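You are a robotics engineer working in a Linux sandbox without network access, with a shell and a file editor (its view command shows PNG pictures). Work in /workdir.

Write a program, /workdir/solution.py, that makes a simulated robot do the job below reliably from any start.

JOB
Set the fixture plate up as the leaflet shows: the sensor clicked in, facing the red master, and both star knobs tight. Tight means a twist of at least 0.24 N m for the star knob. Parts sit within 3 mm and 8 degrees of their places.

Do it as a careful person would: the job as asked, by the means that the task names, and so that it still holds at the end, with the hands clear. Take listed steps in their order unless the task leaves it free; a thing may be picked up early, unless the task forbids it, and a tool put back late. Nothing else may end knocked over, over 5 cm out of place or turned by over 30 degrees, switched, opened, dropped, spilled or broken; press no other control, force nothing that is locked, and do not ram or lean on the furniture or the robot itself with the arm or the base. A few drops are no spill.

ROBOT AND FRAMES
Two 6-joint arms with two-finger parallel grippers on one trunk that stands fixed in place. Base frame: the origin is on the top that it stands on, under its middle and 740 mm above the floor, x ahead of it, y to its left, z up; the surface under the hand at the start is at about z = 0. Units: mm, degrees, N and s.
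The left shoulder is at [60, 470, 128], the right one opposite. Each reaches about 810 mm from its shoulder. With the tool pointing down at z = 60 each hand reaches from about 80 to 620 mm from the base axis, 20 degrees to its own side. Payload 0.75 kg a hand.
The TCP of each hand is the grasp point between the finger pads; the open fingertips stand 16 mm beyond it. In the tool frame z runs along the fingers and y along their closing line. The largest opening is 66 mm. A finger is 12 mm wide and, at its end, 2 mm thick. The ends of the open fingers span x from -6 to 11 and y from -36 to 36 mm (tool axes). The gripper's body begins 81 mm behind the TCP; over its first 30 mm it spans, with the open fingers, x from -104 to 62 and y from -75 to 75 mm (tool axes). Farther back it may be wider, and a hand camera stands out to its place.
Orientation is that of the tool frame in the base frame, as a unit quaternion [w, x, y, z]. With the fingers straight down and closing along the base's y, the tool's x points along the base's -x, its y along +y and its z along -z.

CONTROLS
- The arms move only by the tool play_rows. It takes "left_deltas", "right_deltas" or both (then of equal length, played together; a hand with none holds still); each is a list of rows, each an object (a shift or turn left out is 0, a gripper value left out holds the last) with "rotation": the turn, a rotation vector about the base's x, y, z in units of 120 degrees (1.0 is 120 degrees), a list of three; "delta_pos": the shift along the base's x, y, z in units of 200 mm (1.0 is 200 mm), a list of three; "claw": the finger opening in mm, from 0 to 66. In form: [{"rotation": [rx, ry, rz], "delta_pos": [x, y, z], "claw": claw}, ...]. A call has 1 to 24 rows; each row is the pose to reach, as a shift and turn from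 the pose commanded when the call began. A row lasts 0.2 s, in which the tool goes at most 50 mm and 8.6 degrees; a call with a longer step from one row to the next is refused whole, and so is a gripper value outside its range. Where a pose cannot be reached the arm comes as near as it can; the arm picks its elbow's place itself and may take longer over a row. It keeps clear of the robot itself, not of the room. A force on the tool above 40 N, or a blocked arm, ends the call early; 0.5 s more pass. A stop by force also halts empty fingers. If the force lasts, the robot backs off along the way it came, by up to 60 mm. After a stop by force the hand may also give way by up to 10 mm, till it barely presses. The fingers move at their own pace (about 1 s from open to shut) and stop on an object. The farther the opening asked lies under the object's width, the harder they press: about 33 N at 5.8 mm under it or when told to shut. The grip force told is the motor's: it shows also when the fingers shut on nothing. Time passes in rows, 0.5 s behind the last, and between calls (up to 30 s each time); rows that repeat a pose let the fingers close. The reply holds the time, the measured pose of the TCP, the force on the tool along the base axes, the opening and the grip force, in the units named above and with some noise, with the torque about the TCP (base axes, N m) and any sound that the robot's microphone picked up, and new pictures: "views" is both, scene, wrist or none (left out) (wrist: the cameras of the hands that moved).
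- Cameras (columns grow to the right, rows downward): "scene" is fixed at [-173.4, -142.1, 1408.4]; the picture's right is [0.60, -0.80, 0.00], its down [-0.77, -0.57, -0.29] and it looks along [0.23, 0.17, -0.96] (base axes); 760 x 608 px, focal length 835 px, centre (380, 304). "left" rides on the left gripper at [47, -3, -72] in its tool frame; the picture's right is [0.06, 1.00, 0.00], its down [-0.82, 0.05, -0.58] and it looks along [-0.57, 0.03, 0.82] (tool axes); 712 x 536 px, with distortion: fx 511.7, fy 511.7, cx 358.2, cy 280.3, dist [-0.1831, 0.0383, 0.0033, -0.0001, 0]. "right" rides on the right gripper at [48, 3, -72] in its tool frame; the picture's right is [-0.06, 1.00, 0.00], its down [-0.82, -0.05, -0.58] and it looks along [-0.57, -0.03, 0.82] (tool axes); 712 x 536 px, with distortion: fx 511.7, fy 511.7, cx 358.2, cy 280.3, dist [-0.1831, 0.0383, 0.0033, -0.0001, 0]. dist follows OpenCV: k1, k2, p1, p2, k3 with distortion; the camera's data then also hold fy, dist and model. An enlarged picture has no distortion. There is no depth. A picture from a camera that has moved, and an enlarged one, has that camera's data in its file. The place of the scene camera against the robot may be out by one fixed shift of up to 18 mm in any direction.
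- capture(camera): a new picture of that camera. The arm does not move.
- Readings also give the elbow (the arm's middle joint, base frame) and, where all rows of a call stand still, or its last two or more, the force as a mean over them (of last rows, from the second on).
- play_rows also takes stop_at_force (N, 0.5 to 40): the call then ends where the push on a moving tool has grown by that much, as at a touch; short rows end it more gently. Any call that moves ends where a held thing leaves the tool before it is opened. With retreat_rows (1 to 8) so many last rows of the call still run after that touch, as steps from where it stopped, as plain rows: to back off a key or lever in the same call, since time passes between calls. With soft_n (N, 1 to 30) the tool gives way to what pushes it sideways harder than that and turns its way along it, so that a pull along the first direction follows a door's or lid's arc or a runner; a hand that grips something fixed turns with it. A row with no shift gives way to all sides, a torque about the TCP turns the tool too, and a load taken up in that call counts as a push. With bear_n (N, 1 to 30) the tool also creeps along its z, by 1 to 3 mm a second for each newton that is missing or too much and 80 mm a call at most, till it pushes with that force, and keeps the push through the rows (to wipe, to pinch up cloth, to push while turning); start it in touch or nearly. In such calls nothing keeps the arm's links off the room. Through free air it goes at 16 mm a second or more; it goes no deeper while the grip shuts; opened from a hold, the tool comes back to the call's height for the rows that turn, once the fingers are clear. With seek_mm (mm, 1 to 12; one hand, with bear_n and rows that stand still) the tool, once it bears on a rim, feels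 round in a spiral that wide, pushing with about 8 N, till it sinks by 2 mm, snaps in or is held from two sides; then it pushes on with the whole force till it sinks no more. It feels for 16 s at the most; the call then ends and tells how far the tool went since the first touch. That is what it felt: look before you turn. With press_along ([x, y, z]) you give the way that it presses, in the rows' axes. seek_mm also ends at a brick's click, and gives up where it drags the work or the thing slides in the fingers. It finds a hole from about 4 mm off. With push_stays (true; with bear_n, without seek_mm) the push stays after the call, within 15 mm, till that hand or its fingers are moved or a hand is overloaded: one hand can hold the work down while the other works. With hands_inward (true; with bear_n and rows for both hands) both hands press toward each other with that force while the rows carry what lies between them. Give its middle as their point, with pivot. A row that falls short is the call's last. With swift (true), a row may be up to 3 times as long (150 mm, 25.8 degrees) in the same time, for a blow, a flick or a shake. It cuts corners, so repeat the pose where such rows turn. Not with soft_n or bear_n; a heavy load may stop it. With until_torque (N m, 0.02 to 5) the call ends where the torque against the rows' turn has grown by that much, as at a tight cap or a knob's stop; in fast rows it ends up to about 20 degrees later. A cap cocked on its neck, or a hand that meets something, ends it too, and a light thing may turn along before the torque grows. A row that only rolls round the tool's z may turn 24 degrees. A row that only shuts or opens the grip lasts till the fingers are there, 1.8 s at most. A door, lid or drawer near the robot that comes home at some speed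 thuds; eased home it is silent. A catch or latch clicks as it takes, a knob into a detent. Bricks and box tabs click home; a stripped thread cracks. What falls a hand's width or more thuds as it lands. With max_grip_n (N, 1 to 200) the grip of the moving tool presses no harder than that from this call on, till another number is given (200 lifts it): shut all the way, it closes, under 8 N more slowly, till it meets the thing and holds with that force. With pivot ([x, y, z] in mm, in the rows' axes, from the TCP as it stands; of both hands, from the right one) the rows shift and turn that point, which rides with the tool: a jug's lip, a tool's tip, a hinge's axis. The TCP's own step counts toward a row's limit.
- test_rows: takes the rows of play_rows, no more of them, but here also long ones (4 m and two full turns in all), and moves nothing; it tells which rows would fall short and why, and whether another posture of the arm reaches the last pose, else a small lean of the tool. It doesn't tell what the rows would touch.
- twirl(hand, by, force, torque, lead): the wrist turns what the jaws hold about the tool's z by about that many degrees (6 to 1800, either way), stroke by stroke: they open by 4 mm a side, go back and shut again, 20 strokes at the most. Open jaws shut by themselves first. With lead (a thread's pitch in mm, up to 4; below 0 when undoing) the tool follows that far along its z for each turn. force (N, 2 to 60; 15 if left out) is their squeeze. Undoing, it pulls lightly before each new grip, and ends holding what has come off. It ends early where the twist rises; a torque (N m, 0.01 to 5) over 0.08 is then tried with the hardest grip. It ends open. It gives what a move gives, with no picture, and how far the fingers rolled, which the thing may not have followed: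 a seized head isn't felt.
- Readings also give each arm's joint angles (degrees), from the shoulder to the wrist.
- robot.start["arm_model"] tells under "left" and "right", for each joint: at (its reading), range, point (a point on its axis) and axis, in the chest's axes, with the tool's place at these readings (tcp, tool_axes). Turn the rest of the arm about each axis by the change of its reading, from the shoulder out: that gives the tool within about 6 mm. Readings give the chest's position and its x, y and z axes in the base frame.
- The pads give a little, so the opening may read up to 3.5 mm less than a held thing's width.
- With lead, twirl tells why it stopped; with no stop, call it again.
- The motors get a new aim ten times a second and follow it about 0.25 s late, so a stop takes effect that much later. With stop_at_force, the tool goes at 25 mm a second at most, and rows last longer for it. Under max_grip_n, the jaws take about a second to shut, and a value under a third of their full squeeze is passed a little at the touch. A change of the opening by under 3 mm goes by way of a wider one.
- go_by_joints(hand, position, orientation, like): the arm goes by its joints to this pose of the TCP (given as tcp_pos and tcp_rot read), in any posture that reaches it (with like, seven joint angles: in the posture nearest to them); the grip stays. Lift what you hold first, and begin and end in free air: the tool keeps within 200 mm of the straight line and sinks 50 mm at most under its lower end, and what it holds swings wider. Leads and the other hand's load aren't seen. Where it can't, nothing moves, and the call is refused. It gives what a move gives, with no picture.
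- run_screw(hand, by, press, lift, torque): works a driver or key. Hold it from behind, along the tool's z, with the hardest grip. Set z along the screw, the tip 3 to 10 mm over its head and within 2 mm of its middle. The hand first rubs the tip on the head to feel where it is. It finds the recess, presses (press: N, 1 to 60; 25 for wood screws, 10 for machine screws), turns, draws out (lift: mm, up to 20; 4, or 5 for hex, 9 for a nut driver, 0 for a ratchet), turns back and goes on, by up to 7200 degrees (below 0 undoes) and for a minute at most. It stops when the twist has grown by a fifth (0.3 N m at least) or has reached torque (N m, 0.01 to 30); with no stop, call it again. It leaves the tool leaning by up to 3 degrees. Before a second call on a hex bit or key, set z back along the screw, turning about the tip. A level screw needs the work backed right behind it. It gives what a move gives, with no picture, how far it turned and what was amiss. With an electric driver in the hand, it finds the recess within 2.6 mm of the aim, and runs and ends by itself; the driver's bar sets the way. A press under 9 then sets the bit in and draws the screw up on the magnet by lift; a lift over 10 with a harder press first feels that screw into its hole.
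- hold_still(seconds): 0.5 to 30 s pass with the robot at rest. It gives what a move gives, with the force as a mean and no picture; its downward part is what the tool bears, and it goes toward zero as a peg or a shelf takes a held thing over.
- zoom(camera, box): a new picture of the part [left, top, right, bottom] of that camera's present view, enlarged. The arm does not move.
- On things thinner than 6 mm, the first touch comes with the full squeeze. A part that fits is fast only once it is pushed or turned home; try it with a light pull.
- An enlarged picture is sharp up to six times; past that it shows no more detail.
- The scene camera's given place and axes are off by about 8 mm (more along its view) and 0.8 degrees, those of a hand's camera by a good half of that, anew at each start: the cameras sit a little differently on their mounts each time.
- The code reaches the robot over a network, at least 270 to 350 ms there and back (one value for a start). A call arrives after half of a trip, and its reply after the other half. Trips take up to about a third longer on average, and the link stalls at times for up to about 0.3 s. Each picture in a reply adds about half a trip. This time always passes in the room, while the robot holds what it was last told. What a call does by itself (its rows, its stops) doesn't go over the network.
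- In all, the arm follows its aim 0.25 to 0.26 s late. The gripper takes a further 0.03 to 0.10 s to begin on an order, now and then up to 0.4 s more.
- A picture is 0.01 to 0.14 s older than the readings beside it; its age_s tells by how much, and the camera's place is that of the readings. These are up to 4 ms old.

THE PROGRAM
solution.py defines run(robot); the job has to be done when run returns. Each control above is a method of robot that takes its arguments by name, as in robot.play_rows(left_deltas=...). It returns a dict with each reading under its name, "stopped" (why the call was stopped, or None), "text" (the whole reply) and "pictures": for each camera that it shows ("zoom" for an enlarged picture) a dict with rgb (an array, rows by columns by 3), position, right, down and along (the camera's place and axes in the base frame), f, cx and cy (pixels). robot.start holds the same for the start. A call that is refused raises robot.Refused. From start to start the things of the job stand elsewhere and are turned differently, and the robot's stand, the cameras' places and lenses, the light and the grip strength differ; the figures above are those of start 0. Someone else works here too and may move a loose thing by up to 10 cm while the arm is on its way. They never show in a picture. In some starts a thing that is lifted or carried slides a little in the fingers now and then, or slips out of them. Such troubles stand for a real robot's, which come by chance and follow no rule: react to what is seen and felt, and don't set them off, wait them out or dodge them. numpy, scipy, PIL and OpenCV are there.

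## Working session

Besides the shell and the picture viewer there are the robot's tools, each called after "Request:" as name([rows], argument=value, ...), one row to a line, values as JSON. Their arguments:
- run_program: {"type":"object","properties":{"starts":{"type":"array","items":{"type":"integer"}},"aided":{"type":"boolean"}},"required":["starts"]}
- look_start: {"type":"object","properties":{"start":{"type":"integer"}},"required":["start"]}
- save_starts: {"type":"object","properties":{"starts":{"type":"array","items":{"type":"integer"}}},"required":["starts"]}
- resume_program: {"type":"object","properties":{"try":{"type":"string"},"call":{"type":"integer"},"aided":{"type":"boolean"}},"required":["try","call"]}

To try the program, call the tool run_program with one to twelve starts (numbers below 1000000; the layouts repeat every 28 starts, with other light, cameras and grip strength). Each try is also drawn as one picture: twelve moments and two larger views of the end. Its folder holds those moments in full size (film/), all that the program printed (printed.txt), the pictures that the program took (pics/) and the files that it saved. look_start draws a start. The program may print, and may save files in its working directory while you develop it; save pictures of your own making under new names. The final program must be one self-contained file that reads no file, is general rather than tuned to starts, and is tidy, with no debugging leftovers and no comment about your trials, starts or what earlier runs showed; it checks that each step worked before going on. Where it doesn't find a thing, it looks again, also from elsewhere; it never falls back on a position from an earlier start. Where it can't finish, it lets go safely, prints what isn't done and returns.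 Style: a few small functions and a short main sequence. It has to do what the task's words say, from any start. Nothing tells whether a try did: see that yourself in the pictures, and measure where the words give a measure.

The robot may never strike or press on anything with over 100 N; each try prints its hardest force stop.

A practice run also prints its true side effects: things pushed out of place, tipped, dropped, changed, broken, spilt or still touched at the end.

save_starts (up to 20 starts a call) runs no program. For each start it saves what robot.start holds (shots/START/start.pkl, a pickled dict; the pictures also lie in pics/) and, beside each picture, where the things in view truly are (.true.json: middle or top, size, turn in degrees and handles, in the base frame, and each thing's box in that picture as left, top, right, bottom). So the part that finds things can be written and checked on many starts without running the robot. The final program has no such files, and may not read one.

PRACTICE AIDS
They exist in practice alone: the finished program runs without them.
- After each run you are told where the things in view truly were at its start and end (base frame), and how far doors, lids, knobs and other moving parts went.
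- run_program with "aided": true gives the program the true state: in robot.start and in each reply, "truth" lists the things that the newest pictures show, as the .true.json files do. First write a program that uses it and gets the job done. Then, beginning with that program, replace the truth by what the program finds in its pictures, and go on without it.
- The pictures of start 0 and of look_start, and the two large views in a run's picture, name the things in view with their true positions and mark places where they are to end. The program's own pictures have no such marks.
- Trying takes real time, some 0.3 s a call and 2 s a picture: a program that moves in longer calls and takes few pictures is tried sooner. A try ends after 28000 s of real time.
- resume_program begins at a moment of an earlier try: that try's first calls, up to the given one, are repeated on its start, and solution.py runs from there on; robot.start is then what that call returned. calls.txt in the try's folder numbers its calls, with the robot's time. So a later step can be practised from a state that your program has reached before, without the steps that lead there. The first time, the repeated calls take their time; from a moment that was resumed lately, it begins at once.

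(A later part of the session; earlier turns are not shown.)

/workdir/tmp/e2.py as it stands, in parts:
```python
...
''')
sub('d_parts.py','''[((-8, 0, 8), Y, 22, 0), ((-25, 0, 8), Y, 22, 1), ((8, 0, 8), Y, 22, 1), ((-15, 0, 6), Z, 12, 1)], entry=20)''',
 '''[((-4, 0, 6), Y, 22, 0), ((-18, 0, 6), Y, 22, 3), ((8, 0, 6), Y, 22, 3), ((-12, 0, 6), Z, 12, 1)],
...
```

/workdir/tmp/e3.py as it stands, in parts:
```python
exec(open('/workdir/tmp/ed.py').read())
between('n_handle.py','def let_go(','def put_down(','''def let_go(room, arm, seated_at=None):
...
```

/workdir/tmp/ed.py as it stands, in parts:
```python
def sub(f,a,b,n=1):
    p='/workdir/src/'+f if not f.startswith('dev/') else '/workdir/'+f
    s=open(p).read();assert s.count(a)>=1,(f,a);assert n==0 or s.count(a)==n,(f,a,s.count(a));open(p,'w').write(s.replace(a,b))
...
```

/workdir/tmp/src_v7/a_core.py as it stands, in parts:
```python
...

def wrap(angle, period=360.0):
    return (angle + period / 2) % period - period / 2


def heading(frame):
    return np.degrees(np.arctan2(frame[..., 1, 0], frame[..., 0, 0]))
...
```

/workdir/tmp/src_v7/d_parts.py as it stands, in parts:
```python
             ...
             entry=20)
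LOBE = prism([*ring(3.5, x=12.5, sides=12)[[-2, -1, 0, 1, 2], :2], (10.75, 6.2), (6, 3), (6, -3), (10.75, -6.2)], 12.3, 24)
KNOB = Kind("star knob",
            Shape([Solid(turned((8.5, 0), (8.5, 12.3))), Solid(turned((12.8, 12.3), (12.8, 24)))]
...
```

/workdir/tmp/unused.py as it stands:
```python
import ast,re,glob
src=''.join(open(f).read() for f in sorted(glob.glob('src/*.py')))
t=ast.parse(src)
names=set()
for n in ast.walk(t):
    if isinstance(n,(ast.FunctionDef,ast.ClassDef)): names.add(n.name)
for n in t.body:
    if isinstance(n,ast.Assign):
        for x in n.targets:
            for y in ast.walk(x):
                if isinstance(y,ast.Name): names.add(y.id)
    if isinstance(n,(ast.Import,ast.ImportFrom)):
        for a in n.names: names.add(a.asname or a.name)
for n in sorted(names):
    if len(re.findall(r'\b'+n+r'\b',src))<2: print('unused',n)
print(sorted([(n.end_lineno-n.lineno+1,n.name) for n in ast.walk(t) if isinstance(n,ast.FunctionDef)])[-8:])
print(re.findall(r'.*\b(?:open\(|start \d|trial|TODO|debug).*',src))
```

```bash
cd /workdir; python3 - <<'E'
exec(open('/workdir/tmp/ed.py').read())
sub('a_core.py','''def wrap(angle, period=360.0):
    return (angle + period / 2) % period - period / 2


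''','')
sub('d_parts.py','''(6, -3), (10.75, -6.2)], 12.3, 24)''','''(6, -3), (10.75, -6.2)],
             12.3, 24)''')
E
python3 tmp/unused.py; awk 'length>120' src/*.py | wc -l; dev/build.sh dev/trace.py; cat src/k_search.py src/h_calibrate.py src/i_survey.py
```

```text
unused run
[(22, 'guesses'), (22, 'tighten'), (23, 'fit_edges'), (24, 'find'), (24, 'set_up'), (25, 'calibrate'), (25, 'fill_a_seat'), (46, 'plan_move')]
[]
0


# ---------------------------------------------------------------- finding things

def grid(low, high, z, step):
    """A level grid of points; rows go along y and columns along x."""
    x, y = np.meshgrid(np.arange(low[0], high[0] + step / 2, step), np.arange(low[1], high[1] + step / 2, step))
    return np.stack([x, y, np.full_like(x, z)], -1)


def cast(shape, where, eye, z, step):
    """The shadow that the shape casts from eye onto the level z: a mask, and the grid index of its corner."""
    shadows = []
    for solid in shape.solids:
        rays = apply(where, solid.corners) - eye
        shadows.append((eye[:2] + rays[:, :2] * (z - eye[2]) / rays[:, 2:]) / step)
    low = np.floor(np.vstack(shadows).min(0)).astype(int)
    mask = np.zeros((np.ceil(np.vstack(shadows).max(0)).astype(int) - low + 1)[::-1], np.float32)
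    for shadow in shadows:
        cv2.fillConvexPoly(mask, cv2.convexHull(((shadow - low) * 8).round().astype(np.int32)), 1, shift=3)
    return mask, low


class Search:
    """Looks for things in some views. What is known already is left out of them."""

    def __init__(self, views, known):
        self.views, self.known = views, []
        self.maps = [view.colours.copy() for view in views]
        for shape, at in known:
            self.leave_out(shape, at)

    def leave_out(self, shape, at):
        self.known.append((shape, at))
        for view, colours in zip(self.views, self.maps):
            colours[cv2.dilate(view.outline(shape, at), np.ones((7, 7))) > 0] = 0

    def see_through_plate(self, plate):
        """Counts the plate's top as background, like the table, and leaves out its base."""
        for view, colours in zip(self.views, self.maps):
            top = view.outline(PLATE_FACE, plate) > 0
            colours[top & (colours == COLOURS.index("light"))] = COLOURS.index("wood")
            colours[~top & (view.outline(PLATE, plate) > 0) & (colours >= COLOURS.index("blue"))] = 0

    def colours_at(self, points):
        return np.array([pick(colours, view.project(points)) for view, colours in zip(self.views, self.maps)])

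    def spots(self, kind, low, high, floor):
        """Places where most views have the kind's main colour; those that stand out most come first."""
        colour, shares = COLOURS.index(kind.colours.split()[0]), []
        heights = floor + np.array([8, 20, 44] if kind is POST else [8, 20])
        for z in heights:
            points = grid(low, high, z, 3.0)
            seen = self.colours_at(points)
            shares.append((seen == colour).sum(0) / ((seen > 0).sum(0) + 0.3))
        share = np.max(shares, 0)
        share = cv2.GaussianBlur(share, (0, 0), 1.2) - 0.7 * cv2.GaussianBlur(share, (0, 0), kind.shape.radius / 2)
        while share.max() > 0.22:
            at = np.unravel_index(share.argmax(), share.shape)
            spot = np.r_[points[at][:2], heights[np.array(shares)[:, at[0], at[1]].argmax()]]
            share[norm(points - points[at]) < 16] = 0
            if (self.colours_at(spot + ring(3, sides=6)) == colour).any():
                yield spot

    def best_views(self, spot, count=5):
        """The indices of the nearest views that show the spot and what lies round it."""
        shown = (self.colours_at(spot + ring(12, sides=8)) > 0).mean(1)
        order = np.argsort([norm(view.pose[:3, 3] - spot) / (0.2 + share) for view, share in zip(self.views, shown)])
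        return [i for i in order if shown[i] > 0.3][:count]

    def guesses(self, kind, spot, chosen, floor):
        """Poses round the spot in which the kind's outline covers the most of its colours, the best first."""
        step = 1.5 if kind.shape.radius < 50 else 3.0
        reach, half = int(0.8 * kind.shape.radius / step), int((2 * kind.shape.radius + 90) / step)
        corner = np.round(spot[:2] / step).astype(int) - half
        points = grid(corner * step, (corner + 2 * half) * step, floor + 12, step)
        main, *others = kind.colours.split()
        worth = np.float32([1 if name == main else 0.3 if name in others else -1 for name in COLOURS])
        worth[:2] = 0, -0.15 if kind is POST else -1
        maps = [worth[pick(self.maps[i], self.views[i].project(points))] for i in chosen]
        out = []
        for rest in kind.rests:
            for yaw in np.arange(0, 360 / (kind.turns if abs(rest[2, 2]) > 0.99 else 1), 7.5 if step > 2 else 15):
                where, total = shift(*(corner + half) * step, floor) @ turn("z", yaw) @ rest, 0
                for i, image in zip(chosen, maps):
                    mask, low = cast(kind.shape, where, self.views[i].pose[:3, 3], floor + 12, step)
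                    x, y = np.maximum(low - corner - reach, 0)
                    total += cv2.matchTemplate(image[y:y + mask.shape[0] + 2 * reach, x:x + mask.shape[1] + 2 * reach],
                                               mask, cv2.TM_CCORR)
                _, merit, _, at = cv2.minMaxLoc(total)
                out.append((merit * step ** 2 / len(maps), shift(*(np.array(at) - reach) * step) @ where))
        return sorted(out, key=lambda guess: -guess[0])

    def find(self, kind, spot, floor):
        """The kind's best fit round the spot, or None."""
        chosen = self.best_views(spot)
        guesses = self.guesses(kind, spot, chosen[:3], floor) if chosen else []
        views, starts = [self.views[i] for i in chosen], []
        near = [(shape, at) for shape, at in self.known if norm(apply(at, shape.middle) - spot) < shape.radius + 120]
        for merit, where in guesses:
            if merit > max(30, 0.7 * guesses[0][0]) and all(mismatch(kind, where, other)[1] > 35 for other in starts):
                starts.append(where)

        def best_fit(poses, spread):
            return max((fit_edges(kind.shape, where, views, spread, (8, 6, 4, 3, 2, 1.5), blockers=near, slack=0.5)
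                        for where in poses), key=lambda fit: likeness(kind, fit, views))

        if not starts:
            return None
        resting = best_fit(starts[:6], [3, 3, 1.5, 1, 1, 10])
        resting = best_fit([resting.pose, *look_alikes(kind, resting.pose)], [3, 3, 0.5, 0.5, 0.5, 10])
        if not 0.17 < resting.score < 0.7:
            return resting
        leaning = best_fit([moved(resting.pose, 3 * UP, spin) for spin in (0 * X, *ring(14, sides=4))],
                           [4, 4, 4, 12, 12, 10])
        leaning = best_fit([leaning.pose, *look_alikes(kind, leaning.pose)], [4, 4, 4, 12, 12, 10])
        return leaning if leaning.score > resting.score + 0.06 else resting


def look_alikes(kind, where):
    """Poses that a first fit may have been taken in by: the twin, and for a long thing, shifts along it."""
    slides = [shift(way * kind.shape.radius / 8) for way in (1, -1) if kind in (RACK, STRAP)]
    return [where @ change for change in slides + [kind.twin] if change is not None]


def likeness(kind, fit, views):
    """A fit's score, with a little more for standing upright and for the right colour at the kind's plain points."""
    votes = []
    for view in views if kind.plain else ():
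        points = np.array(kind.plain, float)
        points = points[~kind.shape.hides(points, apply(inverse(fit.pose), view.pose[:3, 3]))]
        colours = pick(view.colours, view.project(apply(fit.pose, points)))
        votes += [1 if colour == COLOURS.index(kind.colours.split()[0]) else -1 for colour in colours if colour]
    return fit.score + 0.04 * (lean(fit.pose) < 20) + 0.15 * sum(votes) / (len(votes) + 1)


def mismatch(kind, where, other):
    """How far two poses of a part are apart, in mm and degrees, allowing for its symmetry."""
    traces = np.trace((where @ kind.symmetries)[:, :3, :3] @ other[:3, :3].T, axis1=1, axis2=2)
    return (norm(apply(where, kind.shape.middle) - apply(other, kind.shape.middle)),
            np.degrees(np.arccos(np.clip((traces.max() - 1) / 2, -1, 1))))


def find_leaflet(search):
    """The stand's pose, from the line where it meets the wood."""
    points = grid((380, -620), (640, 620), 0, 2.0)
    seen = search.colours_at(points)
    solid = np.float32(np.clip(((seen > 1).sum(0) - 4 * (seen == 1).sum(0)) / ((seen > 0).sum(0) + 0.3), -1, 1))
    pattern, best = np.full((230, 40), -1, np.float32), (0, None)
    pattern[10:-10, 15:] = 1
    for yaw in np.arange(-20, 20.1, 1):
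        spin = cv2.getRotationMatrix2D((65, 310), yaw, 1)
        match = cv2.matchTemplate(cv2.warpAffine(solid, spin, solid.shape[::-1]), pattern, cv2.TM_CCORR)
        _, merit, _, at = cv2.minMaxLoc(match)
        if merit > best[0]:
            at = cv2.invertAffineTransform(spin) @ [at[0] + 14.5, at[1] + 114.5, 1]
            best = merit, shift(*(points[0, 0, :2] + 2 * at)) @ turn("z", yaw)
    return best[1] if best[0] > 0.4 * pattern.size else None


def is_vacant(room, point):
    """Whether a part can have its middle here: not inside the plate, nor where another has its own."""
    depth = -min(slab.distance(apply(inverse(room.plate), point)) for slab in PLATE.solids[:2])
    return depth < 3 and all(part.pose is None or norm(part.middle - point) > 12 for part in room.parts)


def find_parts(room, search, low, high, floor):
    """Looks between two corners for the parts whose place is not known."""
    for kind in KINDS_BY_CLARITY:
        spots = itertools.islice(search.spots(kind, low, high, floor), 25)
        for part in [part for part in room.missing() if part.kind is kind]:
            for fit in filter(None, (search.find(kind, spot, floor) for spot in spots)):
                if fit.score > 0.45 and is_vacant(room, apply(fit.pose, kind.shape.middle)):
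                    part.pose, part.lost_at = kind.settled(fit.pose), None
                    search.leave_out(kind.shape, part.pose)
                    break


def settlings(kind, where):
    """Poses that a part may have in a place that it was put in: deeper or less deep, and a knob turned."""
    return [raised(where, height) @ turn("z", yaw) for height in (0, 5, -5)
            for yaw in (range(0, 60, 15) if kind is KNOB else [0])]


def find_where_lost(room, views):
    """Looks whether missing parts are after all where they were last known to be."""
    for part in room.missing():
        if part.lost_at is not None:
            fit = max((fit_edges(part.kind.shape, start, views, [2, 2, 3, 2, 2, 6], slack=0.5,
                                 blockers=room.near(start)) for start in settlings(part.kind, part.lost_at)),
                      key=lambda fit: fit.score)
            if fit.score > 0.45:
                part.pose, part.lost_at = part.kind.settled(fit.pose), None


def identify(room, views, cells):
    """Looks in the views for the missing parts: where they were, on the table, and then on the plate."""
    find_where_lost(room, views)
    find_parts(room, Search(views, room.obstacles()), cells.min(0)[:2] - 15, cells.max(0)[:2] + 15, 0)
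    if room.missing():
        search = Search(views, [(shape, at) for shape, at in room.obstacles() if shape is not PLATE])
        search.see_through_plate(room.plate)
        corners = apply(room.plate, PLATE.corners)[:, :2]
        for floor in (PLATE_TOP, PLATE_TOP + 12, PLATE_TOP + 32):
            find_parts(room, search, corners.min(0), corners.max(0), floor)


def find_missing(room):
    """Looks for the missing parts from new viewpoints: round their last places first, then all over the table."""
    table, views = table_cells(room), []
    for reach, looks in ((130, 2), (130, 4), (np.inf, 2), (np.inf, 4)):
        near = np.full(len(table), reach == np.inf)
        for part in room.missing():
            if part.lost_at is not None:
                near |= norm(table[:, :2] - part.lost_at[:2, 3]) < reach
        if room.missing() and near.any():
            views += survey(room, views, table[near], looks)
            if views:
                identify(room, views, table[near])


def get_bearings(room):
    """Calibrates the arms on the plate, and finds the leaflet and all parts."""
    views, cells = calibrate(room), table_cells(room)
    views += survey(room, views, cells, 2)
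    for arm in room.arms:
        arm.wood = wood_chroma([view for view in views if view.arm is arm], cells)
    leaflet = find_leaflet(Search(views, room.robot_parts + [(PLATE, room.plate)]))
    room.fixed = [(PLATE, room.plate)] + ([] if leaflet is None else [(LEAFLET, leaflet)])
    identify(room, views, cells)
    if room.missing():
        identify(room, views + survey(room, views, cells, 4), cells)


# ---------------------------------------------------------------- calibration on the plate

LANDMARKS = np.vstack([BUSHINGS, oblong(-64, 78, -120, 120), [(0, 72, STUD_HEIGHT), (0, -72, STUD_HEIGHT)]])


def dark_spots(view):
    """The middles of dark, round spots on a light ground."""
    grey = cv2.cvtColor(view.rgb, cv2.COLOR_RGB2GRAY)
    ground = cv2.morphologyEx(grey, cv2.MORPH_CLOSE, np.ones((55, 55)))
    mask = ((grey < 0.5 * ground) & (ground > 60)).astype(np.uint8)
    spots = []
    for contour in cv2.findContours(mask, cv2.RETR_LIST, cv2.CHAIN_APPROX_NONE)[0]:
        if 20 < len(contour) < 220:
            middle, (short, long), _ = cv2.fitEllipse(contour)
            size = long * norm(view.at_height(middle, PLATE_TOP) - view.pose[:3, 3]) / view.f
            if (9 < size < 17 and short > 0.5 * long
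                    and abs(cv2.contourArea(contour) / (np.pi * short * long / 4) - 1) < 0.08):
                spots.append(middle)
    return np.array(spots).reshape(-1, 2)


def match_bushings(view, spots):
    """The best way to lay the pattern of bushings on the spots, as pairs of plate points and pixels."""
    seen, pattern = view.at_height(spots, PLATE_TOP) @ [1, 1j, 0], BUSHINGS @ [1, 1j, 0]
    best = (4.0, None)
    for (i, j), (k, m) in itertools.product(itertools.permutations(range(len(seen)), 2),
                                            itertools.combinations(range(len(pattern)), 2)):
        scale = (pattern[k] - pattern[m]) / (seen[i] - seen[j] + 1e-9)
        if abs(abs(scale) - 1) < 0.2:
            misses = np.abs((pattern[k] + scale * (seen - seen[i]))[:, None] - pattern)
            hit = misses.min(0) < 7
            merit = (1 - misses.min(0)[hit] / 14).sum()
            if merit > best[0]:
                best = (merit, (BUSHINGS[hit], spots[misses.argmin(0)[hit]], -np.angle(scale, deg=True)))
    return best[1]


def find_plate(view):
    """The plate's pose as this view has it, or None."""
    match = match_bushings(view, dark_spots(view))
    if not match:
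        return None
    points, pixels, angle = match
    start = shift(*view.at_height(pixels, PLATE_TOP).mean(0)) @ turn("z", angle) @ shift(*-points.mean(0))
    change = least_squares(lambda x: np.r_[(view.project(apply(moved(start, x[:3], x[3:]), points)) - pixels).ravel(),
                                           x / 10], np.zeros(6), loss="soft_l1").x
    start = moved(start, change[:3], change[3:])
    fit = max((fit_edges(PLATE, start @ turn("z", half), [view], [3, 3, 5, 2, 2, 1], (4, 3, 2, 1.5, 1.5))
               for half in (0, 180)), key=lambda fit: fit.score)
    return fit.pose if fit.score > 0.4 else None


class Calibration:
    """Finds the arms' errors and the plate's pose from pictures of the plate."""

    def __init__(self, room):
        self.room, self.sightings, self.guess = room, [], None

    def add(self, view):
        plate = find_plate(view)
        if plate is None:
            return False
        points = apply(plate, LANDMARKS)
        local = apply(inverse(view.pose), points)
        self.sightings.append((view.arm, view.joints, local[:, :2] / local[:, 2:], view.shows(view.project(points))))
        if self.guess is None:
            self.guess = np.r_[plate[:2, 3], heading(plate), NO_ERRORS, NO_ERRORS]
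        self.solve()
        return True

    def misses(self, x):
        plate, errors = shift(x[0], x[1], PLATE_TOP) @ turn("z", x[2]), np.split(x[3:], 2)
        out = [error / ERROR_SPREAD for error in errors]
        for arm, error in zip(self.room.arms, errors):
            own = [sighting[1:] for sighting in self.sightings if sighting[0] is arm]
            if own:
                joints, seen, shown = map(np.array, zip(*own))
                local = apply(inverse(arm.camera(joints, error)) @ plate, LANDMARKS)
                out.append(1000 * (local[..., :2] / local[..., 2:] - seen)[shown].ravel())
        return np.concatenate(out)

    def solve(self):
        result = least_squares(self.misses, self.guess, loss="soft_l1", f_scale=1.5, max_nfev=40)
        self.guess = x = result.x
        self.room.plate = shift(x[0], x[1], PLATE_TOP) @ turn("z", x[2])
        for arm, error in zip(self.room.arms, np.split(x[3:], 2)):
            arm.errors = error

    def count(self, arm):
        return sum(sighting[0] is arm for sighting in self.sightings)


def spread_out(arm, tools, count):
    """So many of the poses, with joint angles as unlike as can be."""
    joints = arm.joints_for(tools) / [15, 20, 30, 20, 20, 80]
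    chosen = [norm(joints - joints.mean(0)).argmax()]
    while len(chosen) < count:
        chosen.append(norm(joints[:, None] - joints[chosen]).min(1).argmax())
    return tools[chosen]


def calibrate(room):
    """Looks for the plate, and then at it from all sides with each hand. Gives the pictures taken."""
    calibration, views = Calibration(room), []

    def look(arm, tool):
        views.append(room.look_from(arm, tool))
        calibration.add(views[-1])

    for arm in room.arms:
        room.park(arm)
    for arm in room.arms:
        for across in (0, 130, -130, 60, -60, 260, -260):
            if not calibration.count(arm):
                target = room.plate[:3, 3] if room.plate is not None else [300, across, PLATE_TOP]
                tools = room.viewpoints(arm, [target], (300, 380))
                if len(tools):
                    look(arm, next(travel_order(arm, tools)))
        for _ in range(3):
            if 0 < calibration.count(arm) < 10:
                tools = room.viewpoints(arm, apply(room.plate, BUSHINGS / 4), (200, 320), 2500, 50)
                for tool in travel_order(arm, spread_out(arm, tools, 12 - calibration.count(arm))):
                    look(arm, tool)
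        if calibration.count(arm) < 8:
            raise Trouble(f"the {arm.hand} camera did not see the plate often enough")
    return [place_view(view) for view in views]


# ---------------------------------------------------------------- looking over the table

def table_cells(room):
    """Points all over the part of the table that the arms can reach."""
    cells = np.mgrid[-40:620:30, -630:631:30, 10:11].reshape(3, -1).T.astype(float)
    keep = np.min([norm(cells - arm.shoulder) for arm in room.arms], 0) < 640
    for shape, at in room.robot_parts:
        keep &= np.min([solid.distance(apply(inverse(at), cells)) for solid in shape.solids], 0) > 0
    return cells[keep]


def coverage(room, view, cameras, cells):
    """Which cells each of these camera poses would show well, judging by a view from the same camera."""
    local = apply(inverse(cameras), cells)
    pixels = view.centre + view.f * local[..., :2] / np.maximum(local[..., 2:], 1)
    way = cameras[:, None, :3, 3] - cells
    good = (norm(way) < 480) & (unit(way)[..., 2] > 0.68)
    for margin in ((30, 0), (-30, 0), (0, 30), (0, -30)):
        good &= view.shows(pixels + margin)
    for row, camera in zip(good, cameras):
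        for shape, at in room.robot_parts:
            if row.any():
                row[row] = ~shape.hides(apply(inverse(at), cells[row]), apply(inverse(at), camera[:3, 3]))
    return good


def survey(room, views, cells, looks):
    """Takes more pictures until each cell shows in so many of the views."""
    shown = sum(coverage(room, view, view.pose[None], cells)[0] for view in views)
    wanted = np.maximum(np.full(len(cells), looks) - shown, 0)
    arms = sorted(room.arms, key=lambda arm: arm is not room.working)
    options = []
    for arm in arms:
        tools = room.viewpoints(arm, cells, (300, 420), 2000, 35)
        options += zip(itertools.repeat(arm), tools, coverage(room, arm.open_view, tools @ arm.mount, cells))
    chosen = []
    while options and len(chosen) < 30:
        arm, tool, shown = options.pop(int(np.argmax([option[2] @ wanted ** 2 for option in options])))
        if shown @ wanted ** 2 < 8:
            break
        chosen.append((arm, tool))
        wanted = np.maximum(wanted - shown, 0)
    return [room.look_from(arm, tool) for arm in arms
            for tool in travel_order(arm, [tool for owner, tool in chosen if owner is arm] or np.zeros((0, 4, 4)))]
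```

Request:
run_program(starts=[146,148,153,154,157,168,170,175,183,184,187,214])

```text
start 146: the program ran to its end; ended at 1630 s after 817 calls; force stops 0; side effects: none; picture: runs/028_start146/film.png
truly, at the start (base frame, mm): rest pin middle [219.0, 68.0, 12.0], turned 57.0 degrees; rest pin middle [399.0, 307.0, 12.0], turned -60.0 degrees; rest pin middle [457.0, 289.0, 12.0], turned 112.0 degrees; heel post middle [73.0, 98.0, 27.0], turned -15.0 degrees; heel post middle [277.0, 149.0, 27.0], turned 142.0 degrees; orange corner locator middle [236.0, 439.0, 12.0], turned -156.0 degrees; blue corner locator middle [207.0, 148.0, 12.0], turned -171.0 degrees; blue corner locator middle [386.0, 216.0, 12.0], turned 84.0 degrees; blue corner locator middle [467.0, 93.0, 12.0], turned -166.0 degrees; sensor holder middle [361.0, 415.0, 14.0], turned 69.0 degrees; setting master middle [410.0, -266.0, 26.0], turned -69.0 degrees; clamp strap middle [418.0, -145.0, 6.0], turned -132.0 degrees; clamp strap middle [279.0, -327.0, 6.0], turned 68.0 degrees; part sensor middle [405.0, 43.0, 21.0], turned 51.0 degrees; star knob middle [164.0, 91.0, 13.0], turned 108.0 degrees; star knob middle [409.0, -61.0, 13.0], turned 68.0 degrees
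truly, at the end (base frame, mm): heel post middle [300.0, 102.0, 48.0], turned 73.0 degrees; heel post middle [300.0, -102.0, 48.0], turned 161.0 degrees; orange corner locator middle [263.0, 52.0, 44.0], turned -90.0 degrees; blue corner locator middle [337.0, -52.0, 44.0], turned 90.0 degrees; blue corner locator middle [337.0, 52.0, 44.0], turned -180.0 degrees; blue corner locator middle [263.0, -52.0, 44.0], turned 0.0 degrees; sensor holder middle [362.0, 0.0, 46.0], turned -90.0 degrees; setting master middle [299.0, -1.0, 70.0], turned -90.0 degrees; clamp strap middle [301.0, -73.0, 70.0], turned 90.0 degrees; clamp strap middle [301.0, 75.0, 70.0], turned -91.0 degrees; part sensor middle [362.0, 0.0, 59.0], turned -90.0 degrees; star knob middle [300.0, 72.0, 88.0], turned 170.0 degrees; star knob middle [300.0, -72.0, 88.0], turned 109.0 degrees; pin rack middle [230.0, 290.0, 9.0], turned -90.0 degrees
The fixture is set up.

start 148: the program ran to its end; ended at 1844 s after 911 calls; force stops 0; side effects: none; picture: runs/028_start148/film.png
truly, at the start (base frame, mm): rest pin middle [326.0, 75.0, 12.0], turned -138.0 degrees; rest pin middle [219.0, -40.0, 12.0], turned 137.0 degrees; rest pin middle [257.0, 59.0, 12.0], turned -140.0 degrees; heel post middle [345.0, 237.0, 27.0], turned -93.0 degrees; heel post middle [181.0, 314.0, 27.0], turned 168.0 degrees; orange corner locator middle [73.0, 144.0, 12.0], turned 124.0 degrees; blue corner locator middle [184.0, 41.0, 12.0], turned -154.0 degrees; blue corner locator middle [400.0, 389.0, 12.0], turned 113.0 degrees; blue corner locator middle [559.0, 173.0, 12.0], turned -17.0 degrees; sensor holder middle [390.0, 59.0, 14.0], turned 16.0 degrees; setting master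 middle [402.0, -458.0, 26.0], turned 127.0 degrees; clamp strap middle [144.0, -221.0, 6.0], turned -83.0 degrees; clamp strap middle [103.0, -65.0, 6.0], turned -10.0 degrees; part sensor middle [124.0, 65.0, 21.0], turned 136.0 degrees; star knob middle [266.0, -405.0, 13.0], turned -157.0 degrees; star knob middle [182.0, -563.0, 13.0], turned -114.0 degrees
truly, at the end (base frame, mm): heel post middle [300.0, 2.0, 48.0], turned 178.0 degrees; heel post middle [300.0, -201.0, 48.0], turned -105.0 degrees; orange corner locator middle [264.0, -48.0, 44.0], turned -90.0 degrees; blue corner locator middle [263.0, -152.0, 44.0], turned 0.0 degrees; blue corner locator middle [337.0, -48.0, 44.0], turned -180.0 degrees; blue corner locator middle [337.0, -152.0, 44.0], turned 90.0 degrees; sensor holder middle [362.0, -99.0, 46.0], turned -90.0 degrees; setting master middle [300.0, -99.0, 70.0], turned -90.0 degrees; clamp strap middle [301.0, -25.0, 70.0], turned -90.0 degrees; clamp strap middle [300.0, -173.0, 70.0], turned 90.0 degrees; part sensor middle [362.0, -99.0, 59.0], turned -90.0 degrees; star knob middle [300.0, -28.0, 88.0], turned 49.0 degrees; star knob middle [300.0, -172.0, 88.0], turned 164.0 degrees; pin rack middle [230.0, 190.0, 9.0], turned -90.0 degrees; leaflet middle [591.0, -164.0, 133.0], turned -90.0 degrees
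Looking round: the left arm finds no way to [-85.  70. 237.].
Step 6: the master has left the right hand.
Step 6: the master is not seen where it was.
The fixture is set up.

start 153: the program ran to its end; ended at 1734 s after 867 calls; force stops 0; side effects: none; picture: runs/028_start153/film.png
truly, at the start (base frame, mm): rest pin middle [377.0, 44.0, 12.0], turned -36.0 degrees; rest pin middle [193.0, 16.0, 12.0], turned 99.0 degrees; rest pin middle [395.0, 201.0, 12.0], turned -17.0 degrees; heel post middle [197.0, -52.0, 9.0], turned -124.0 degrees; heel post middle [64.0, 58.0, 27.0], turned 169.0 degrees; orange corner locator middle [304.0, 232.0, 12.0], turned 78.0 degrees; blue corner locator middle [281.0, 342.0, 12.0], turned -155.0 degrees; blue corner locator middle [106.0, 222.0, 12.0], turned -168.0 degrees; blue corner locator middle [128.0, 362.0, 12.0], turned -132.0 degrees; sensor holder middle [450.0, 207.0, 14.0], turned -154.0 degrees; setting master middle [408.0, -464.0, 26.0], turned 151.0 degrees; clamp strap middle [182.0, -289.0, 6.0], turned -57.0 degrees; clamp strap middle [203.0, -143.0, 6.0], turned 85.0 degrees; part sensor middle [149.0, -67.0, 7.0], turned 108.0 degrees; star knob middle [287.0, -251.0, 13.0], turned -44.0 degrees; star knob middle [452.0, -155.0, 13.0], turned 149.0 degrees
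truly, at the end (base frame, mm): rest pin middle [324.0, -58.0, 32.0], turned -30.0 degrees; rest pin middle [300.0, -142.0, 32.0], turned -165.0 degrees; rest pin middle [276.0, -58.0, 32.0], turned -136.0 degrees; heel post middle [300.0, -202.0, 48.0], turned -153.0 degrees; heel post middle [300.0, 2.0, 48.0], turned 76.0 degrees; orange corner locator middle [264.0, -48.0, 44.0], turned -89.0 degrees; blue corner locator middle [337.0, -48.0, 44.0], turned 180.0 degrees; blue corner locator middle [337.0, -151.0, 44.0], turned 90.0 degrees; blue corner locator middle [263.0, -152.0, 44.0], turned 0.0 degrees; sensor holder middle [362.0, -100.0, 46.0], turned -90.0 degrees; setting master middle [301.0, -99.0, 70.0], turned -90.0 degrees; clamp strap middle [301.0, -25.0, 70.0], turned -90.0 degrees; clamp strap middle [300.0, -173.0, 70.0], turned 90.0 degrees; part sensor middle [362.0, -100.0, 59.0], turned -88.0 degrees; star knob middle [300.0, -172.0, 88.0], turned 100.0 degrees; star knob middle [300.0, -28.0, 88.0], turned -70.0 degrees
The fixture is set up.

start 154: the program ran to its end; ended at 1722 s after 893 calls; force stops 0; side effects: none; picture: runs/028_start154/film.png
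truly, at the start (base frame, mm): rest pin middle [428.0, 11.0, 12.0], turned 153.0 degrees; rest pin middle [392.0, 299.0, 12.0], turned -129.0 degrees; rest pin middle [287.0, 165.0, 12.0], turned 94.0 degrees; heel post middle [118.0, 175.0, 27.0], turned -84.0 degrees; heel post middle [185.0, 39.0, 27.0], turned 132.0 degrees; orange corner locator middle [419.0, 127.0, 12.0], turned 89.0 degrees; blue corner locator middle [419.0, 338.0, 12.0], turned 93.0 degrees; blue corner locator middle [249.0, 490.0, 12.0], turned 81.0 degrees; blue corner locator middle [463.0, 225.0, 12.0], turned -56.0 degrees; setting master middle [428.0, -367.0, 26.0], turned 48.0 degrees; clamp strap middle [267.0, -177.0, 6.0], turned 147.0 degrees; clamp strap middle [274.0, -279.0, 6.0], turned 45.0 degrees; part sensor middle [463.0, 54.0, 21.0], turned -93.0 degrees; star knob middle [150.0, -15.0, 13.0], turned 134.0 degrees; star knob middle [236.0, -386.0, 13.0], turned -91.0 degrees; pin rack middle [320.0, 309.0, 9.0], turned -112.0 degrees
truly, at the end (base frame, mm): heel post middle [300.0, 102.0, 48.0], turned 11.0 degrees; heel post middle [300.0, -102.0, 48.0], turned -135.0 degrees; orange corner locator middle [263.0, 52.0, 44.0], turned -90.0 degrees; blue corner locator middle [263.0, -52.0, 44.0], turned 0.0 degrees; blue corner locator middle [337.0, 52.0, 44.0], turned 180.0 degrees; blue corner locator middle [337.0, -52.0, 44.0], turned 90.0 degrees; sensor holder middle [362.0, 0.0, 46.0], turned -90.0 degrees; setting master middle [300.0, -1.0, 70.0], turned -90.0 degrees; clamp strap middle [299.0, -74.0, 70.0], turned 90.0 degrees; clamp strap middle [301.0, 74.0, 70.0], turned -90.0 degrees; part sensor middle [362.0, 0.0, 59.0], turned -90.0 degrees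; star knob middle [300.0, -72.0, 88.0], turned -11.0 degrees; star knob middle [300.0, 72.0, 88.0], turned -12.0 degrees; pin rack middle [320.0, 309.0, 9.0], turned -112.0 degrees
The fixture is set up.

start 157: the program ran to its end; ended at 1958 s after 1018 calls; force stops 0; side effects: none; picture: runs/028_start157/film.png
truly, at the start (base frame, mm): rest pin middle [325.0, 276.0, 12.0], turned 164.0 degrees; rest pin middle [330.0, 391.0, 12.0], turned -15.0 degrees; rest pin middle [439.0, 389.0, 12.0], turned -18.0 degrees; heel post middle [401.0, 103.0, 27.0], turned 88.0 degrees; heel post middle [112.0, 73.0, 27.0], turned 113.0 degrees; orange corner locator middle [393.0, 186.0, 12.0], turned -59.0 degrees; blue corner locator middle [297.0, 331.0, 12.0], turned -165.0 degrees; blue corner locator middle [475.0, 485.0, 12.0], turned 101.0 degrees; blue corner locator middle [386.0, 348.0, 12.0], turned -21.0 degrees; sensor holder middle [205.0, 455.0, 14.0], turned -40.0 degrees; setting master middle [296.0, -225.0, 26.0], turned 17.0 degrees; clamp strap middle [174.0, -25.0, 6.0], turned 129.0 degrees; clamp strap middle [52.0, -125.0, 6.0], turned -41.0 degrees; part sensor middle [373.0, 294.0, 21.0], turned -81.0 degrees; star knob middle [406.0, -376.0, 13.0], turned -86.0 degrees; star knob middle [87.0, -257.0, 13.0], turned 176.0 degrees
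truly, at the end (base frame, mm): heel post middle [300.0, 102.0, 48.0], turned 177.0 degrees; heel post middle [300.0, -102.0, 48.0], turned -164.0 degrees; orange corner locator middle [264.0, 52.0, 44.0], turned -89.0 degrees; blue corner locator middle [337.0, 52.0, 44.0], turned 180.0 degrees; blue corner locator middle [264.0, -52.0, 44.0], turned 0.0 degrees; blue corner locator middle [337.0, -52.0, 44.0], turned 90.0 degrees; sensor holder middle [362.0, 0.0, 46.0], turned -90.0 degrees; setting master middle [301.0, 1.0, 70.0], turned -90.0 degrees; clamp strap middle [301.0, 73.0, 70.0], turned -90.0 degrees; clamp strap middle [300.0, -73.0, 70.0], turned 90.0 degrees; part sensor middle [362.0, 0.0, 59.0], turned -90.0 degrees; star knob middle [300.0, -72.0, 88.0], turned 113.0 degrees; star knob middle [300.0, 72.0, 88.0], turned -73.0 degrees; pin rack middle [230.0, 290.0, 9.0], turned -90.0 degrees
Step 1: the rest pin has left the left hand.
Step 1: the rest pin is not seen in its seat.
The fixture is set up.

start 168: the program ran to its end; ended at 2379 s after 1153 calls; force stops 0; side effects: none; picture: runs/028_start168/film.png
truly, at the start (base frame, mm): rest pin middle [171.0, 34.0, 12.0], turned 150.0 degrees; rest pin middle [300.0, 328.0, 12.0], turned -37.0 degrees; rest pin middle [421.0, 122.0, 12.0], turned 123.0 degrees; heel post middle [144.0, 333.0, 27.0], turned -8.0 degrees; heel post middle [217.0, 62.0, 27.0], turned 45.0 degrees; orange corner locator middle [365.0, 232.0, 12.0], turned -130.0 degrees; blue corner locator middle [437.0, -42.0, 12.0], turned -150.0 degrees; blue corner locator middle [403.0, 315.0, 12.0], turned 99.0 degrees; blue corner locator middle [470.0, 85.0, 12.0], turned -4.0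 degrees; sensor holder middle [219.0, 493.0, 14.0], turned 94.0 degrees; setting master middle [224.0, -361.0, 26.0], turned 18.0 degrees; clamp strap middle [197.0, -159.0, 6.0], turned -86.0 degrees; clamp strap middle [92.0, -111.0, 6.0], turned -46.0 degrees; part sensor middle [252.0, 430.0, 21.0], turned -165.0 degrees; star knob middle [267.0, -182.0, 13.0], turned 6.0 degrees; star knob middle [480.0, -255.0, 13.0], turned 180.0 degrees
truly, at the end (base frame, mm): heel post middle [300.0, 102.0, 48.0], turned 131.0 degrees; heel post middle [300.0, -102.0, 48.0], turned 135.0 degrees; orange corner locator middle [264.0, 51.0, 44.0], turned -90.0 degrees; blue corner locator middle [337.0, -51.0, 44.0], turned 90.0 degrees; blue corner locator middle [264.0, -52.0, 44.0], turned 0.0 degrees; blue corner locator middle [337.0, 52.0, 44.0], turned 180.0 degrees; sensor holder middle [362.0, 1.0, 46.0], turned -90.0 degrees; setting master middle [300.0, 1.0, 70.0], turned -90.0 degrees; clamp strap middle [300.0, -74.0, 70.0], turned 90.0 degrees; clamp strap middle [301.0, 75.0, 70.0], turned -90.0 degrees; part sensor middle [362.0, 1.0, 59.0], turned -90.0 degrees; star knob middle [300.0, -72.0, 88.0], turned -128.0 degrees; star knob middle [300.0, 72.0, 88.0], turned -125.0 degrees; pin rack middle [230.0, 290.0, 9.0], turned -90.0 degrees
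Looking round: the left arm was stopped: stopped in row 11 (left hand): the arm was blocked; the commanded pose is now the measured one.
Step 1: the rest pin is not seen where it was.
Step 1: no arm could bring a rest pin to its seat from where it was.
Step 3: the sensor holder is not seen in its seat.
The fixture is set up.

start 170: the program ran to its end; ended at 1807 s after 954 calls; force stops 0; side effects: none; picture: runs/028_start170/film.png
truly, at the start (base frame, mm): rest pin middle [214.0, 24.0, 12.0], turned 87.0 degrees; rest pin middle [276.0, 403.0, 12.0], turned 21.0 degrees; rest pin middle [314.0, 355.0, 12.0], turned 103.0 degrees; heel post middle [342.0, 425.0, 27.0], turned 159.0 degrees; heel post middle [395.0, 217.0, 27.0], turned 71.0 degrees; orange corner locator middle [109.0, 360.0, 12.0], turned 180.0 degrees; blue corner locator middle [79.0, 211.0, 12.0], turned 129.0 degrees; blue corner locator middle [110.0, 28.0, 12.0], turned -149.0 degrees; blue corner locator middle [404.0, 360.0, 12.0], turned 54.0 degrees; sensor holder middle [441.0, 256.0, 14.0], turned 179.0 degrees; setting master middle [68.0, -308.0, 26.0], turned 0.0 degrees; clamp strap middle [164.0, -207.0, 6.0], turned -142.0 degrees; clamp strap middle [446.0, -348.0, 6.0], turned -90.0 degrees; part sensor middle [427.0, -44.0, 21.0], turned -132.0 degrees; star knob middle [361.0, -179.0, 13.0], turned -130.0 degrees; star knob middle [413.0, 65.0, 13.0], turned 169.0 degrees
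truly, at the end (base frame, mm): heel post middle [300.0, 102.0, 48.0], turned -106.0 degrees; heel post middle [300.0, -102.0, 48.0], turned 114.0 degrees; orange corner locator middle [264.0, 52.0, 44.0], turned -89.0 degrees; blue corner locator middle [337.0, 52.0, 44.0], turned -180.0 degrees; blue corner locator middle [264.0, -51.0, 44.0], turned 0.0 degrees; blue corner locator middle [337.0, -52.0, 44.0], turned 90.0 degrees; sensor holder middle [362.0, 0.0, 46.0], turned -90.0 degrees; setting master middle [301.0, 1.0, 70.0], turned -90.0 degrees; clamp strap middle [300.0, -74.0, 70.0], turned 91.0 degrees; clamp strap middle [301.0, 75.0, 70.0], turned -90.0 degrees; part sensor middle [362.0, 0.0, 59.0], turned -90.0 degrees; star knob middle [300.0, -72.0, 88.0], turned 45.0 degrees; star knob middle [300.0, 72.0, 88.0], turned 106.0 degrees; pin rack middle [230.0, 290.0, 9.0], turned -90.0 degrees
Step 2: the orange corner locator has slid too far in the fingers.
The fixture is set up.

start 175: the program ran to its end; ended at 2008 s after 987 calls; force stops 0; side effects: none; picture: runs/028_start175/film.png
truly, at the start (base frame, mm): rest pin middle [430.0, 320.0, 12.0], turned 154.0 degrees; rest pin middle [268.0, 187.0, 12.0], turned 15.0 degrees; rest pin middle [355.0, 448.0, 12.0], turned 172.0 degrees; heel post middle [216.0, 65.0, 27.0], turned 180.0 degrees; heel post middle [209.0, 144.0, 27.0], turned 160.0 degrees; orange corner locator middle [130.0, 122.0, 12.0], turned -48.0 degrees; blue corner locator middle [129.0, 27.0, 12.0], turned 97.0 degrees; blue corner locator middle [274.0, 434.0, 12.0], turned -61.0 degrees; blue corner locator middle [155.0, 267.0, 12.0], turned -143.0 degrees; sensor holder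 middle [320.0, 343.0, 14.0], turned -157.0 degrees; setting master middle [478.0, -282.0, 26.0], turned -76.0 degrees; clamp strap middle [114.0, -263.0, 6.0], turned -173.0 degrees; clamp strap middle [432.0, 95.0, 6.0], turned 51.0 degrees; part sensor middle [211.0, -12.0, 21.0], turned 132.0 degrees; star knob middle [198.0, -311.0, 13.0], turned -137.0 degrees; star knob middle [298.0, -248.0, 13.0], turned 88.0 degrees
truly, at the end (base frame, mm): heel post middle [300.0, 102.0, 48.0], turned 90.0 degrees; heel post middle [300.0, -102.0, 48.0], turned -106.0 degrees; orange corner locator middle [263.0, 51.0, 44.0], turned -91.0 degrees; blue corner locator middle [263.0, -52.0, 44.0], turned 0.0 degrees; blue corner locator middle [337.0, 52.0, 44.0], turned -180.0 degrees; blue corner locator middle [337.0, -52.0, 44.0], turned 90.0 degrees; sensor holder middle [362.0, 0.0, 46.0], turned -90.0 degrees; setting master middle [299.0, -1.0, 70.0], turned -90.0 degrees; clamp strap middle [300.0, -74.0, 70.0], turned 90.0 degrees; clamp strap middle [300.0, 73.0, 70.0], turned -90.0 degrees; part sensor middle [362.0, 0.0, 59.0], turned -90.0 degrees; star knob middle [300.0, 72.0, 88.0], turned -69.0 degrees; star knob middle [300.0, -72.0, 88.0], turned -76.0 degrees; pin rack middle [230.0, 290.0, 9.0], turned -90.0 degrees
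Step 1: the rest pin is not seen where it was.
The fixture is set up.

start 183: the program ran to its end; ended at 1624 s after 865 calls; force stops 0; side effects: none; picture: runs/028_start183/film.png
truly, at the start (base frame, mm): rest pin middle [239.0, 324.0, 12.0], turned 151.0 degrees; rest pin middle [112.0, 283.0, 12.0], turned 179.0 degrees; heel post middle [258.0, 268.0, 27.0], turned 44.0 degrees; orange corner locator middle [356.0, 231.0, 12.0], turned 120.0 degrees; blue corner locator middle [94.0, 147.0, 12.0], turned -96.0 degrees; blue corner locator middle [46.0, 287.0, 12.0], turned 69.0 degrees; blue corner locator middle [395.0, 341.0, 12.0], turned -109.0 degrees; sensor holder middle [372.0, 67.0, 14.0], turned -143.0 degrees; setting master middle [83.0, -295.0, 26.0], turned 49.0 degrees; clamp strap middle [138.0, -4.0, 6.0], turned 70.0 degrees; clamp strap middle [293.0, -153.0, 6.0], turned -91.0 degrees; part sensor middle [336.0, 435.0, 21.0], turned -111.0 degrees; star knob middle [207.0, -121.0, 13.0], turned -42.0 degrees; star knob middle [305.0, -276.0, 13.0], turned 126.0 degrees; leaflet middle [551.0, 31.0, 133.0], turned -89.0 degrees; pin rack middle [180.0, 340.0, 9.0], turned -90.0 degrees
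truly, at the end (base frame, mm): heel post middle [250.0, -52.0, 48.0], turned -47.0 degrees; heel post middle [250.0, 152.0, 48.0], turned -168.0 degrees; orange corner locator middle [213.0, 102.0, 44.0], turned -88.0 degrees; blue corner locator middle [213.0, -2.0, 44.0], turned 0.0 degrees; blue corner locator middle [287.0, -2.0, 44.0], turned 90.0 degrees; blue corner locator middle [287.0, 102.0, 44.0], turned 179.0 degrees; sensor holder middle [312.0, 50.0, 46.0], turned -90.0 degrees; setting master middle [250.0, 51.0, 70.0], turned -90.0 degrees; clamp strap middle [250.0, -24.0, 70.0], turned 90.0 degrees; clamp strap middle [251.0, 125.0, 70.0], turned -90.0 degrees; part sensor middle [312.0, 50.0, 59.0], turned -90.0 degrees; star knob middle [250.0, -22.0, 88.0], turned 91.0 degrees; star knob middle [250.0, 122.0, 88.0], turned -136.0 degrees; pin rack middle [180.0, 340.0, 9.0], turned -90.0 degrees
Step 1: the rest pin is not seen where it was.
The fixture is set up.

start 184: the program ran to its end; ended at 1775 s after 904 calls; force stops 0; side effects: none; picture: runs/028_start184/film.png
truly, at the start (base frame, mm): rest pin middle [394.0, 164.0, 12.0], turned -12.0 degrees; rest pin middle [431.0, 180.0, 12.0], turned 50.0 degrees; heel post middle [367.0, 248.0, 27.0], turned -78.0 degrees; heel post middle [150.0, 167.0, 27.0], turned -127.0 degrees; orange corner locator middle [400.0, -133.0, 12.0], turned 151.0 degrees; blue corner locator middle [90.0, 12.0, 12.0], turned -95.0 degrees; blue corner locator middle [298.0, 457.0, 12.0], turned 136.0 degrees; blue corner locator middle [75.0, 250.0, 12.0], turned -37.0 degrees; sensor holder middle [320.0, 370.0, 14.0], turned 21.0 degrees; setting master middle [400.0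, -265.0, 26.0], turned -112.0 degrees; clamp strap middle [408.0, -434.0, 6.0], turned 40.0 degrees; clamp strap middle [192.0, -286.0, 6.0], turned -7.0 degrees; part sensor middle [162.0, 324.0, 21.0], turned 93.0 degrees; star knob middle [168.0, -76.0, 13.0], turned 128.0 degrees; star knob middle [142.0, -177.0, 13.0], turned -97.0 degrees; pin rack middle [230.0, 290.0, 9.0], turned -90.0 degrees
truly, at the end (base frame, mm): heel post middle [300.0, -102.0, 48.0], turned 16.0 degrees; heel post middle [300.0, 102.0, 48.0], turned -39.0 degrees; orange corner locator middle [263.0, 52.0, 44.0], turned -90.0 degrees; blue corner locator middle [337.0, -52.0, 44.0], turned 90.0 degrees; blue corner locator middle [336.0, 52.0, 44.0], turned -180.0 degrees; blue corner locator middle [263.0, -52.0, 44.0], turned 0.0 degrees; sensor holder middle [362.0, 0.0, 46.0], turned -90.0 degrees; setting master middle [300.0, 1.0, 70.0], turned -90.0 degrees; clamp strap middle [301.0, -73.0, 70.0], turned 90.0 degrees; clamp strap middle [301.0, 74.0, 70.0], turned -89.0 degrees; part sensor middle [362.0, 0.0, 59.0], turned -90.0 degrees; star knob middle [300.0, -72.0, 88.0], turned -13.0 degrees; star knob middle [300.0, 72.0, 88.0], turned -16.0 degrees; pin rack middle [230.0, 290.0, 9.0], turned -90.0 degrees
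The fixture is set up.

start 187: the program ran to its end; ended at 2124 s after 1114 calls; force stops 0; side effects: none; picture: runs/028_start187/film.png
truly, at the start (base frame, mm): rest pin middle [93.0, -15.0, 12.0], turned -112.0 degrees; rest pin middle [392.0, 236.0, 12.0], turned -62.0 degrees; rest pin middle [88.0, 40.0, 12.0], turned 64.0 degrees; heel post middle [265.0, 27.0, 27.0], turned -162.0 degrees; heel post middle [316.0, 156.0, 27.0], turned -74.0 degrees; orange corner locator middle [62.0, 184.0, 12.0], turned -110.0 degrees; blue corner locator middle [351.0, 300.0, 12.0], turned -103.0 degrees; blue corner locator middle [412.0, 89.0, 12.0], turned 119.0 degrees; blue corner locator middle [387.0, -108.0, 12.0], turned -11.0 degrees; sensor holder middle [231.0, 314.0, 14.0], turned -80.0 degrees; setting master middle [129.0, -330.0, 26.0], turned -50.0 degrees; clamp strap middle [139.0, -134.0, 6.0], turned 37.0 degrees; clamp strap middle [316.0, -496.0, 6.0], turned -154.0 degrees; part sensor middle [349.0, 111.0, 21.0], turned -139.0 degrees; star knob middle [213.0, -512.0, 13.0], turned -63.0 degrees; star knob middle [12.0, -110.0, 13.0], turned 25.0 degrees
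truly, at the end (base frame, mm): heel post middle [250.0, -48.0, 48.0], turned -75.0 degrees; heel post middle [250.0, -252.0, 48.0], turned -74.0 degrees; orange corner locator middle [214.0, -98.0, 44.0], turned -90.0 degrees; blue corner locator middle [287.0, -98.0, 44.0], turned 180.0 degrees; blue corner locator middle [287.0, -201.0, 44.0], turned 89.0 degrees; blue corner locator middle [214.0, -201.0, 44.0], turned 0.0 degrees; sensor holder middle [312.0, -150.0, 46.0], turned -90.0 degrees; setting master middle [251.0, -149.0, 70.0], turned -90.0 degrees; clamp strap middle [250.0, -224.0, 70.0], turned 91.0 degrees; clamp strap middle [251.0, -76.0, 70.0], turned -90.0 degrees; part sensor middle [312.0, -150.0, 59.0], turned -90.0 degrees; star knob middle [250.0, -78.0, 88.0], turned 166.0 degrees; star knob middle [250.0, -222.0, 88.0], turned 100.0 degrees
Step 2: the left arm finds no way to [196. -97.  87.].
Step 6: the master does not sit in the fingers as it was taken.
The fixture is set up.

start 214: the program ran to its end; ended at 2739 s after 1260 calls; force stops 0; side effects: none; picture: runs/028_start214/film.png
truly, at the start (base frame, mm): rest pin middle [119.0, 283.0, 12.0], turned -114.0 degrees; rest pin middle [248.0, 265.0, 12.0], turned 138.0 degrees; rest pin middle [316.0, 236.0, 12.0], turned -44.0 degrees; heel post middle [72.0, 166.0, 27.0], turned -147.0 degrees; heel post middle [473.0, 312.0, 27.0], turned -35.0 degrees; orange corner locator middle [460.0, 424.0, 12.0], turned -11.0 degrees; blue corner locator middle [132.0, -60.0, 12.0], turned -49.0 degrees; blue corner locator middle [226.0, 545.0, 12.0], turned -69.0 degrees; blue corner locator middle [332.0, 255.0, 12.0], turned -32.0 degrees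; sensor holder middle [275.0, 319.0, 14.0], turned -5.0 degrees; setting master middle [286.0, -330.0, 26.0], turned -23.0 degrees; clamp strap middle [352.0, -11.0, 6.0], turned -97.0 degrees; clamp strap middle [368.0, 98.0, 6.0], turned -50.0 degrees; part sensor middle [268.0, 457.0, 21.0], turned 3.0 degrees; star knob middle [28.0, -279.0, 13.0], turned 22.0 degrees; star knob middle [158.0, -166.0, 13.0], turned -116.0 degrees
truly, at the end (base frame, mm): heel post middle [250.0, -52.0, 48.0], turned 180.0 degrees; heel post middle [250.0, 152.0, 48.0], turned -19.0 degrees; orange corner locator middle [213.0, 102.0, 44.0], turned -89.0 degrees; blue corner locator middle [213.0, -2.0, 44.0], turned 0.0 degrees; blue corner locator middle [287.0, 102.0, 44.0], turned 180.0 degrees; blue corner locator middle [287.0, -2.0, 44.0], turned 90.0 degrees; sensor holder middle [312.0, 50.0, 46.0], turned -90.0 degrees; setting master middle [251.0, 51.0, 70.0], turned -90.0 degrees; clamp strap middle [250.0, -23.0, 70.0], turned 90.0 degrees; clamp strap middle [251.0, 123.0, 70.0], turned -90.0 degrees; part sensor middle [312.0, 50.0, 59.0], turned -90.0 degrees; star knob middle [250.0, 122.0, 88.0], turned 105.0 degrees; star knob middle [250.0, -22.0, 88.0], turned 112.0 degrees; pin rack middle [180.0, 340.0, 9.0], turned -90.0 degrees
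Step 5: the heel post has left the left hand.
Step 5: the heel post is not seen where it was.
Looking round: the right arm finds no way to [-107.   12.  224.].
Step 5: the heel post is not seen where it was.
Step 5: no arm could bring a heel post to its seat from where it was.
Step 7: no arm could bring a clamp strap to its seat from where it was.
The fixture is set up.
```

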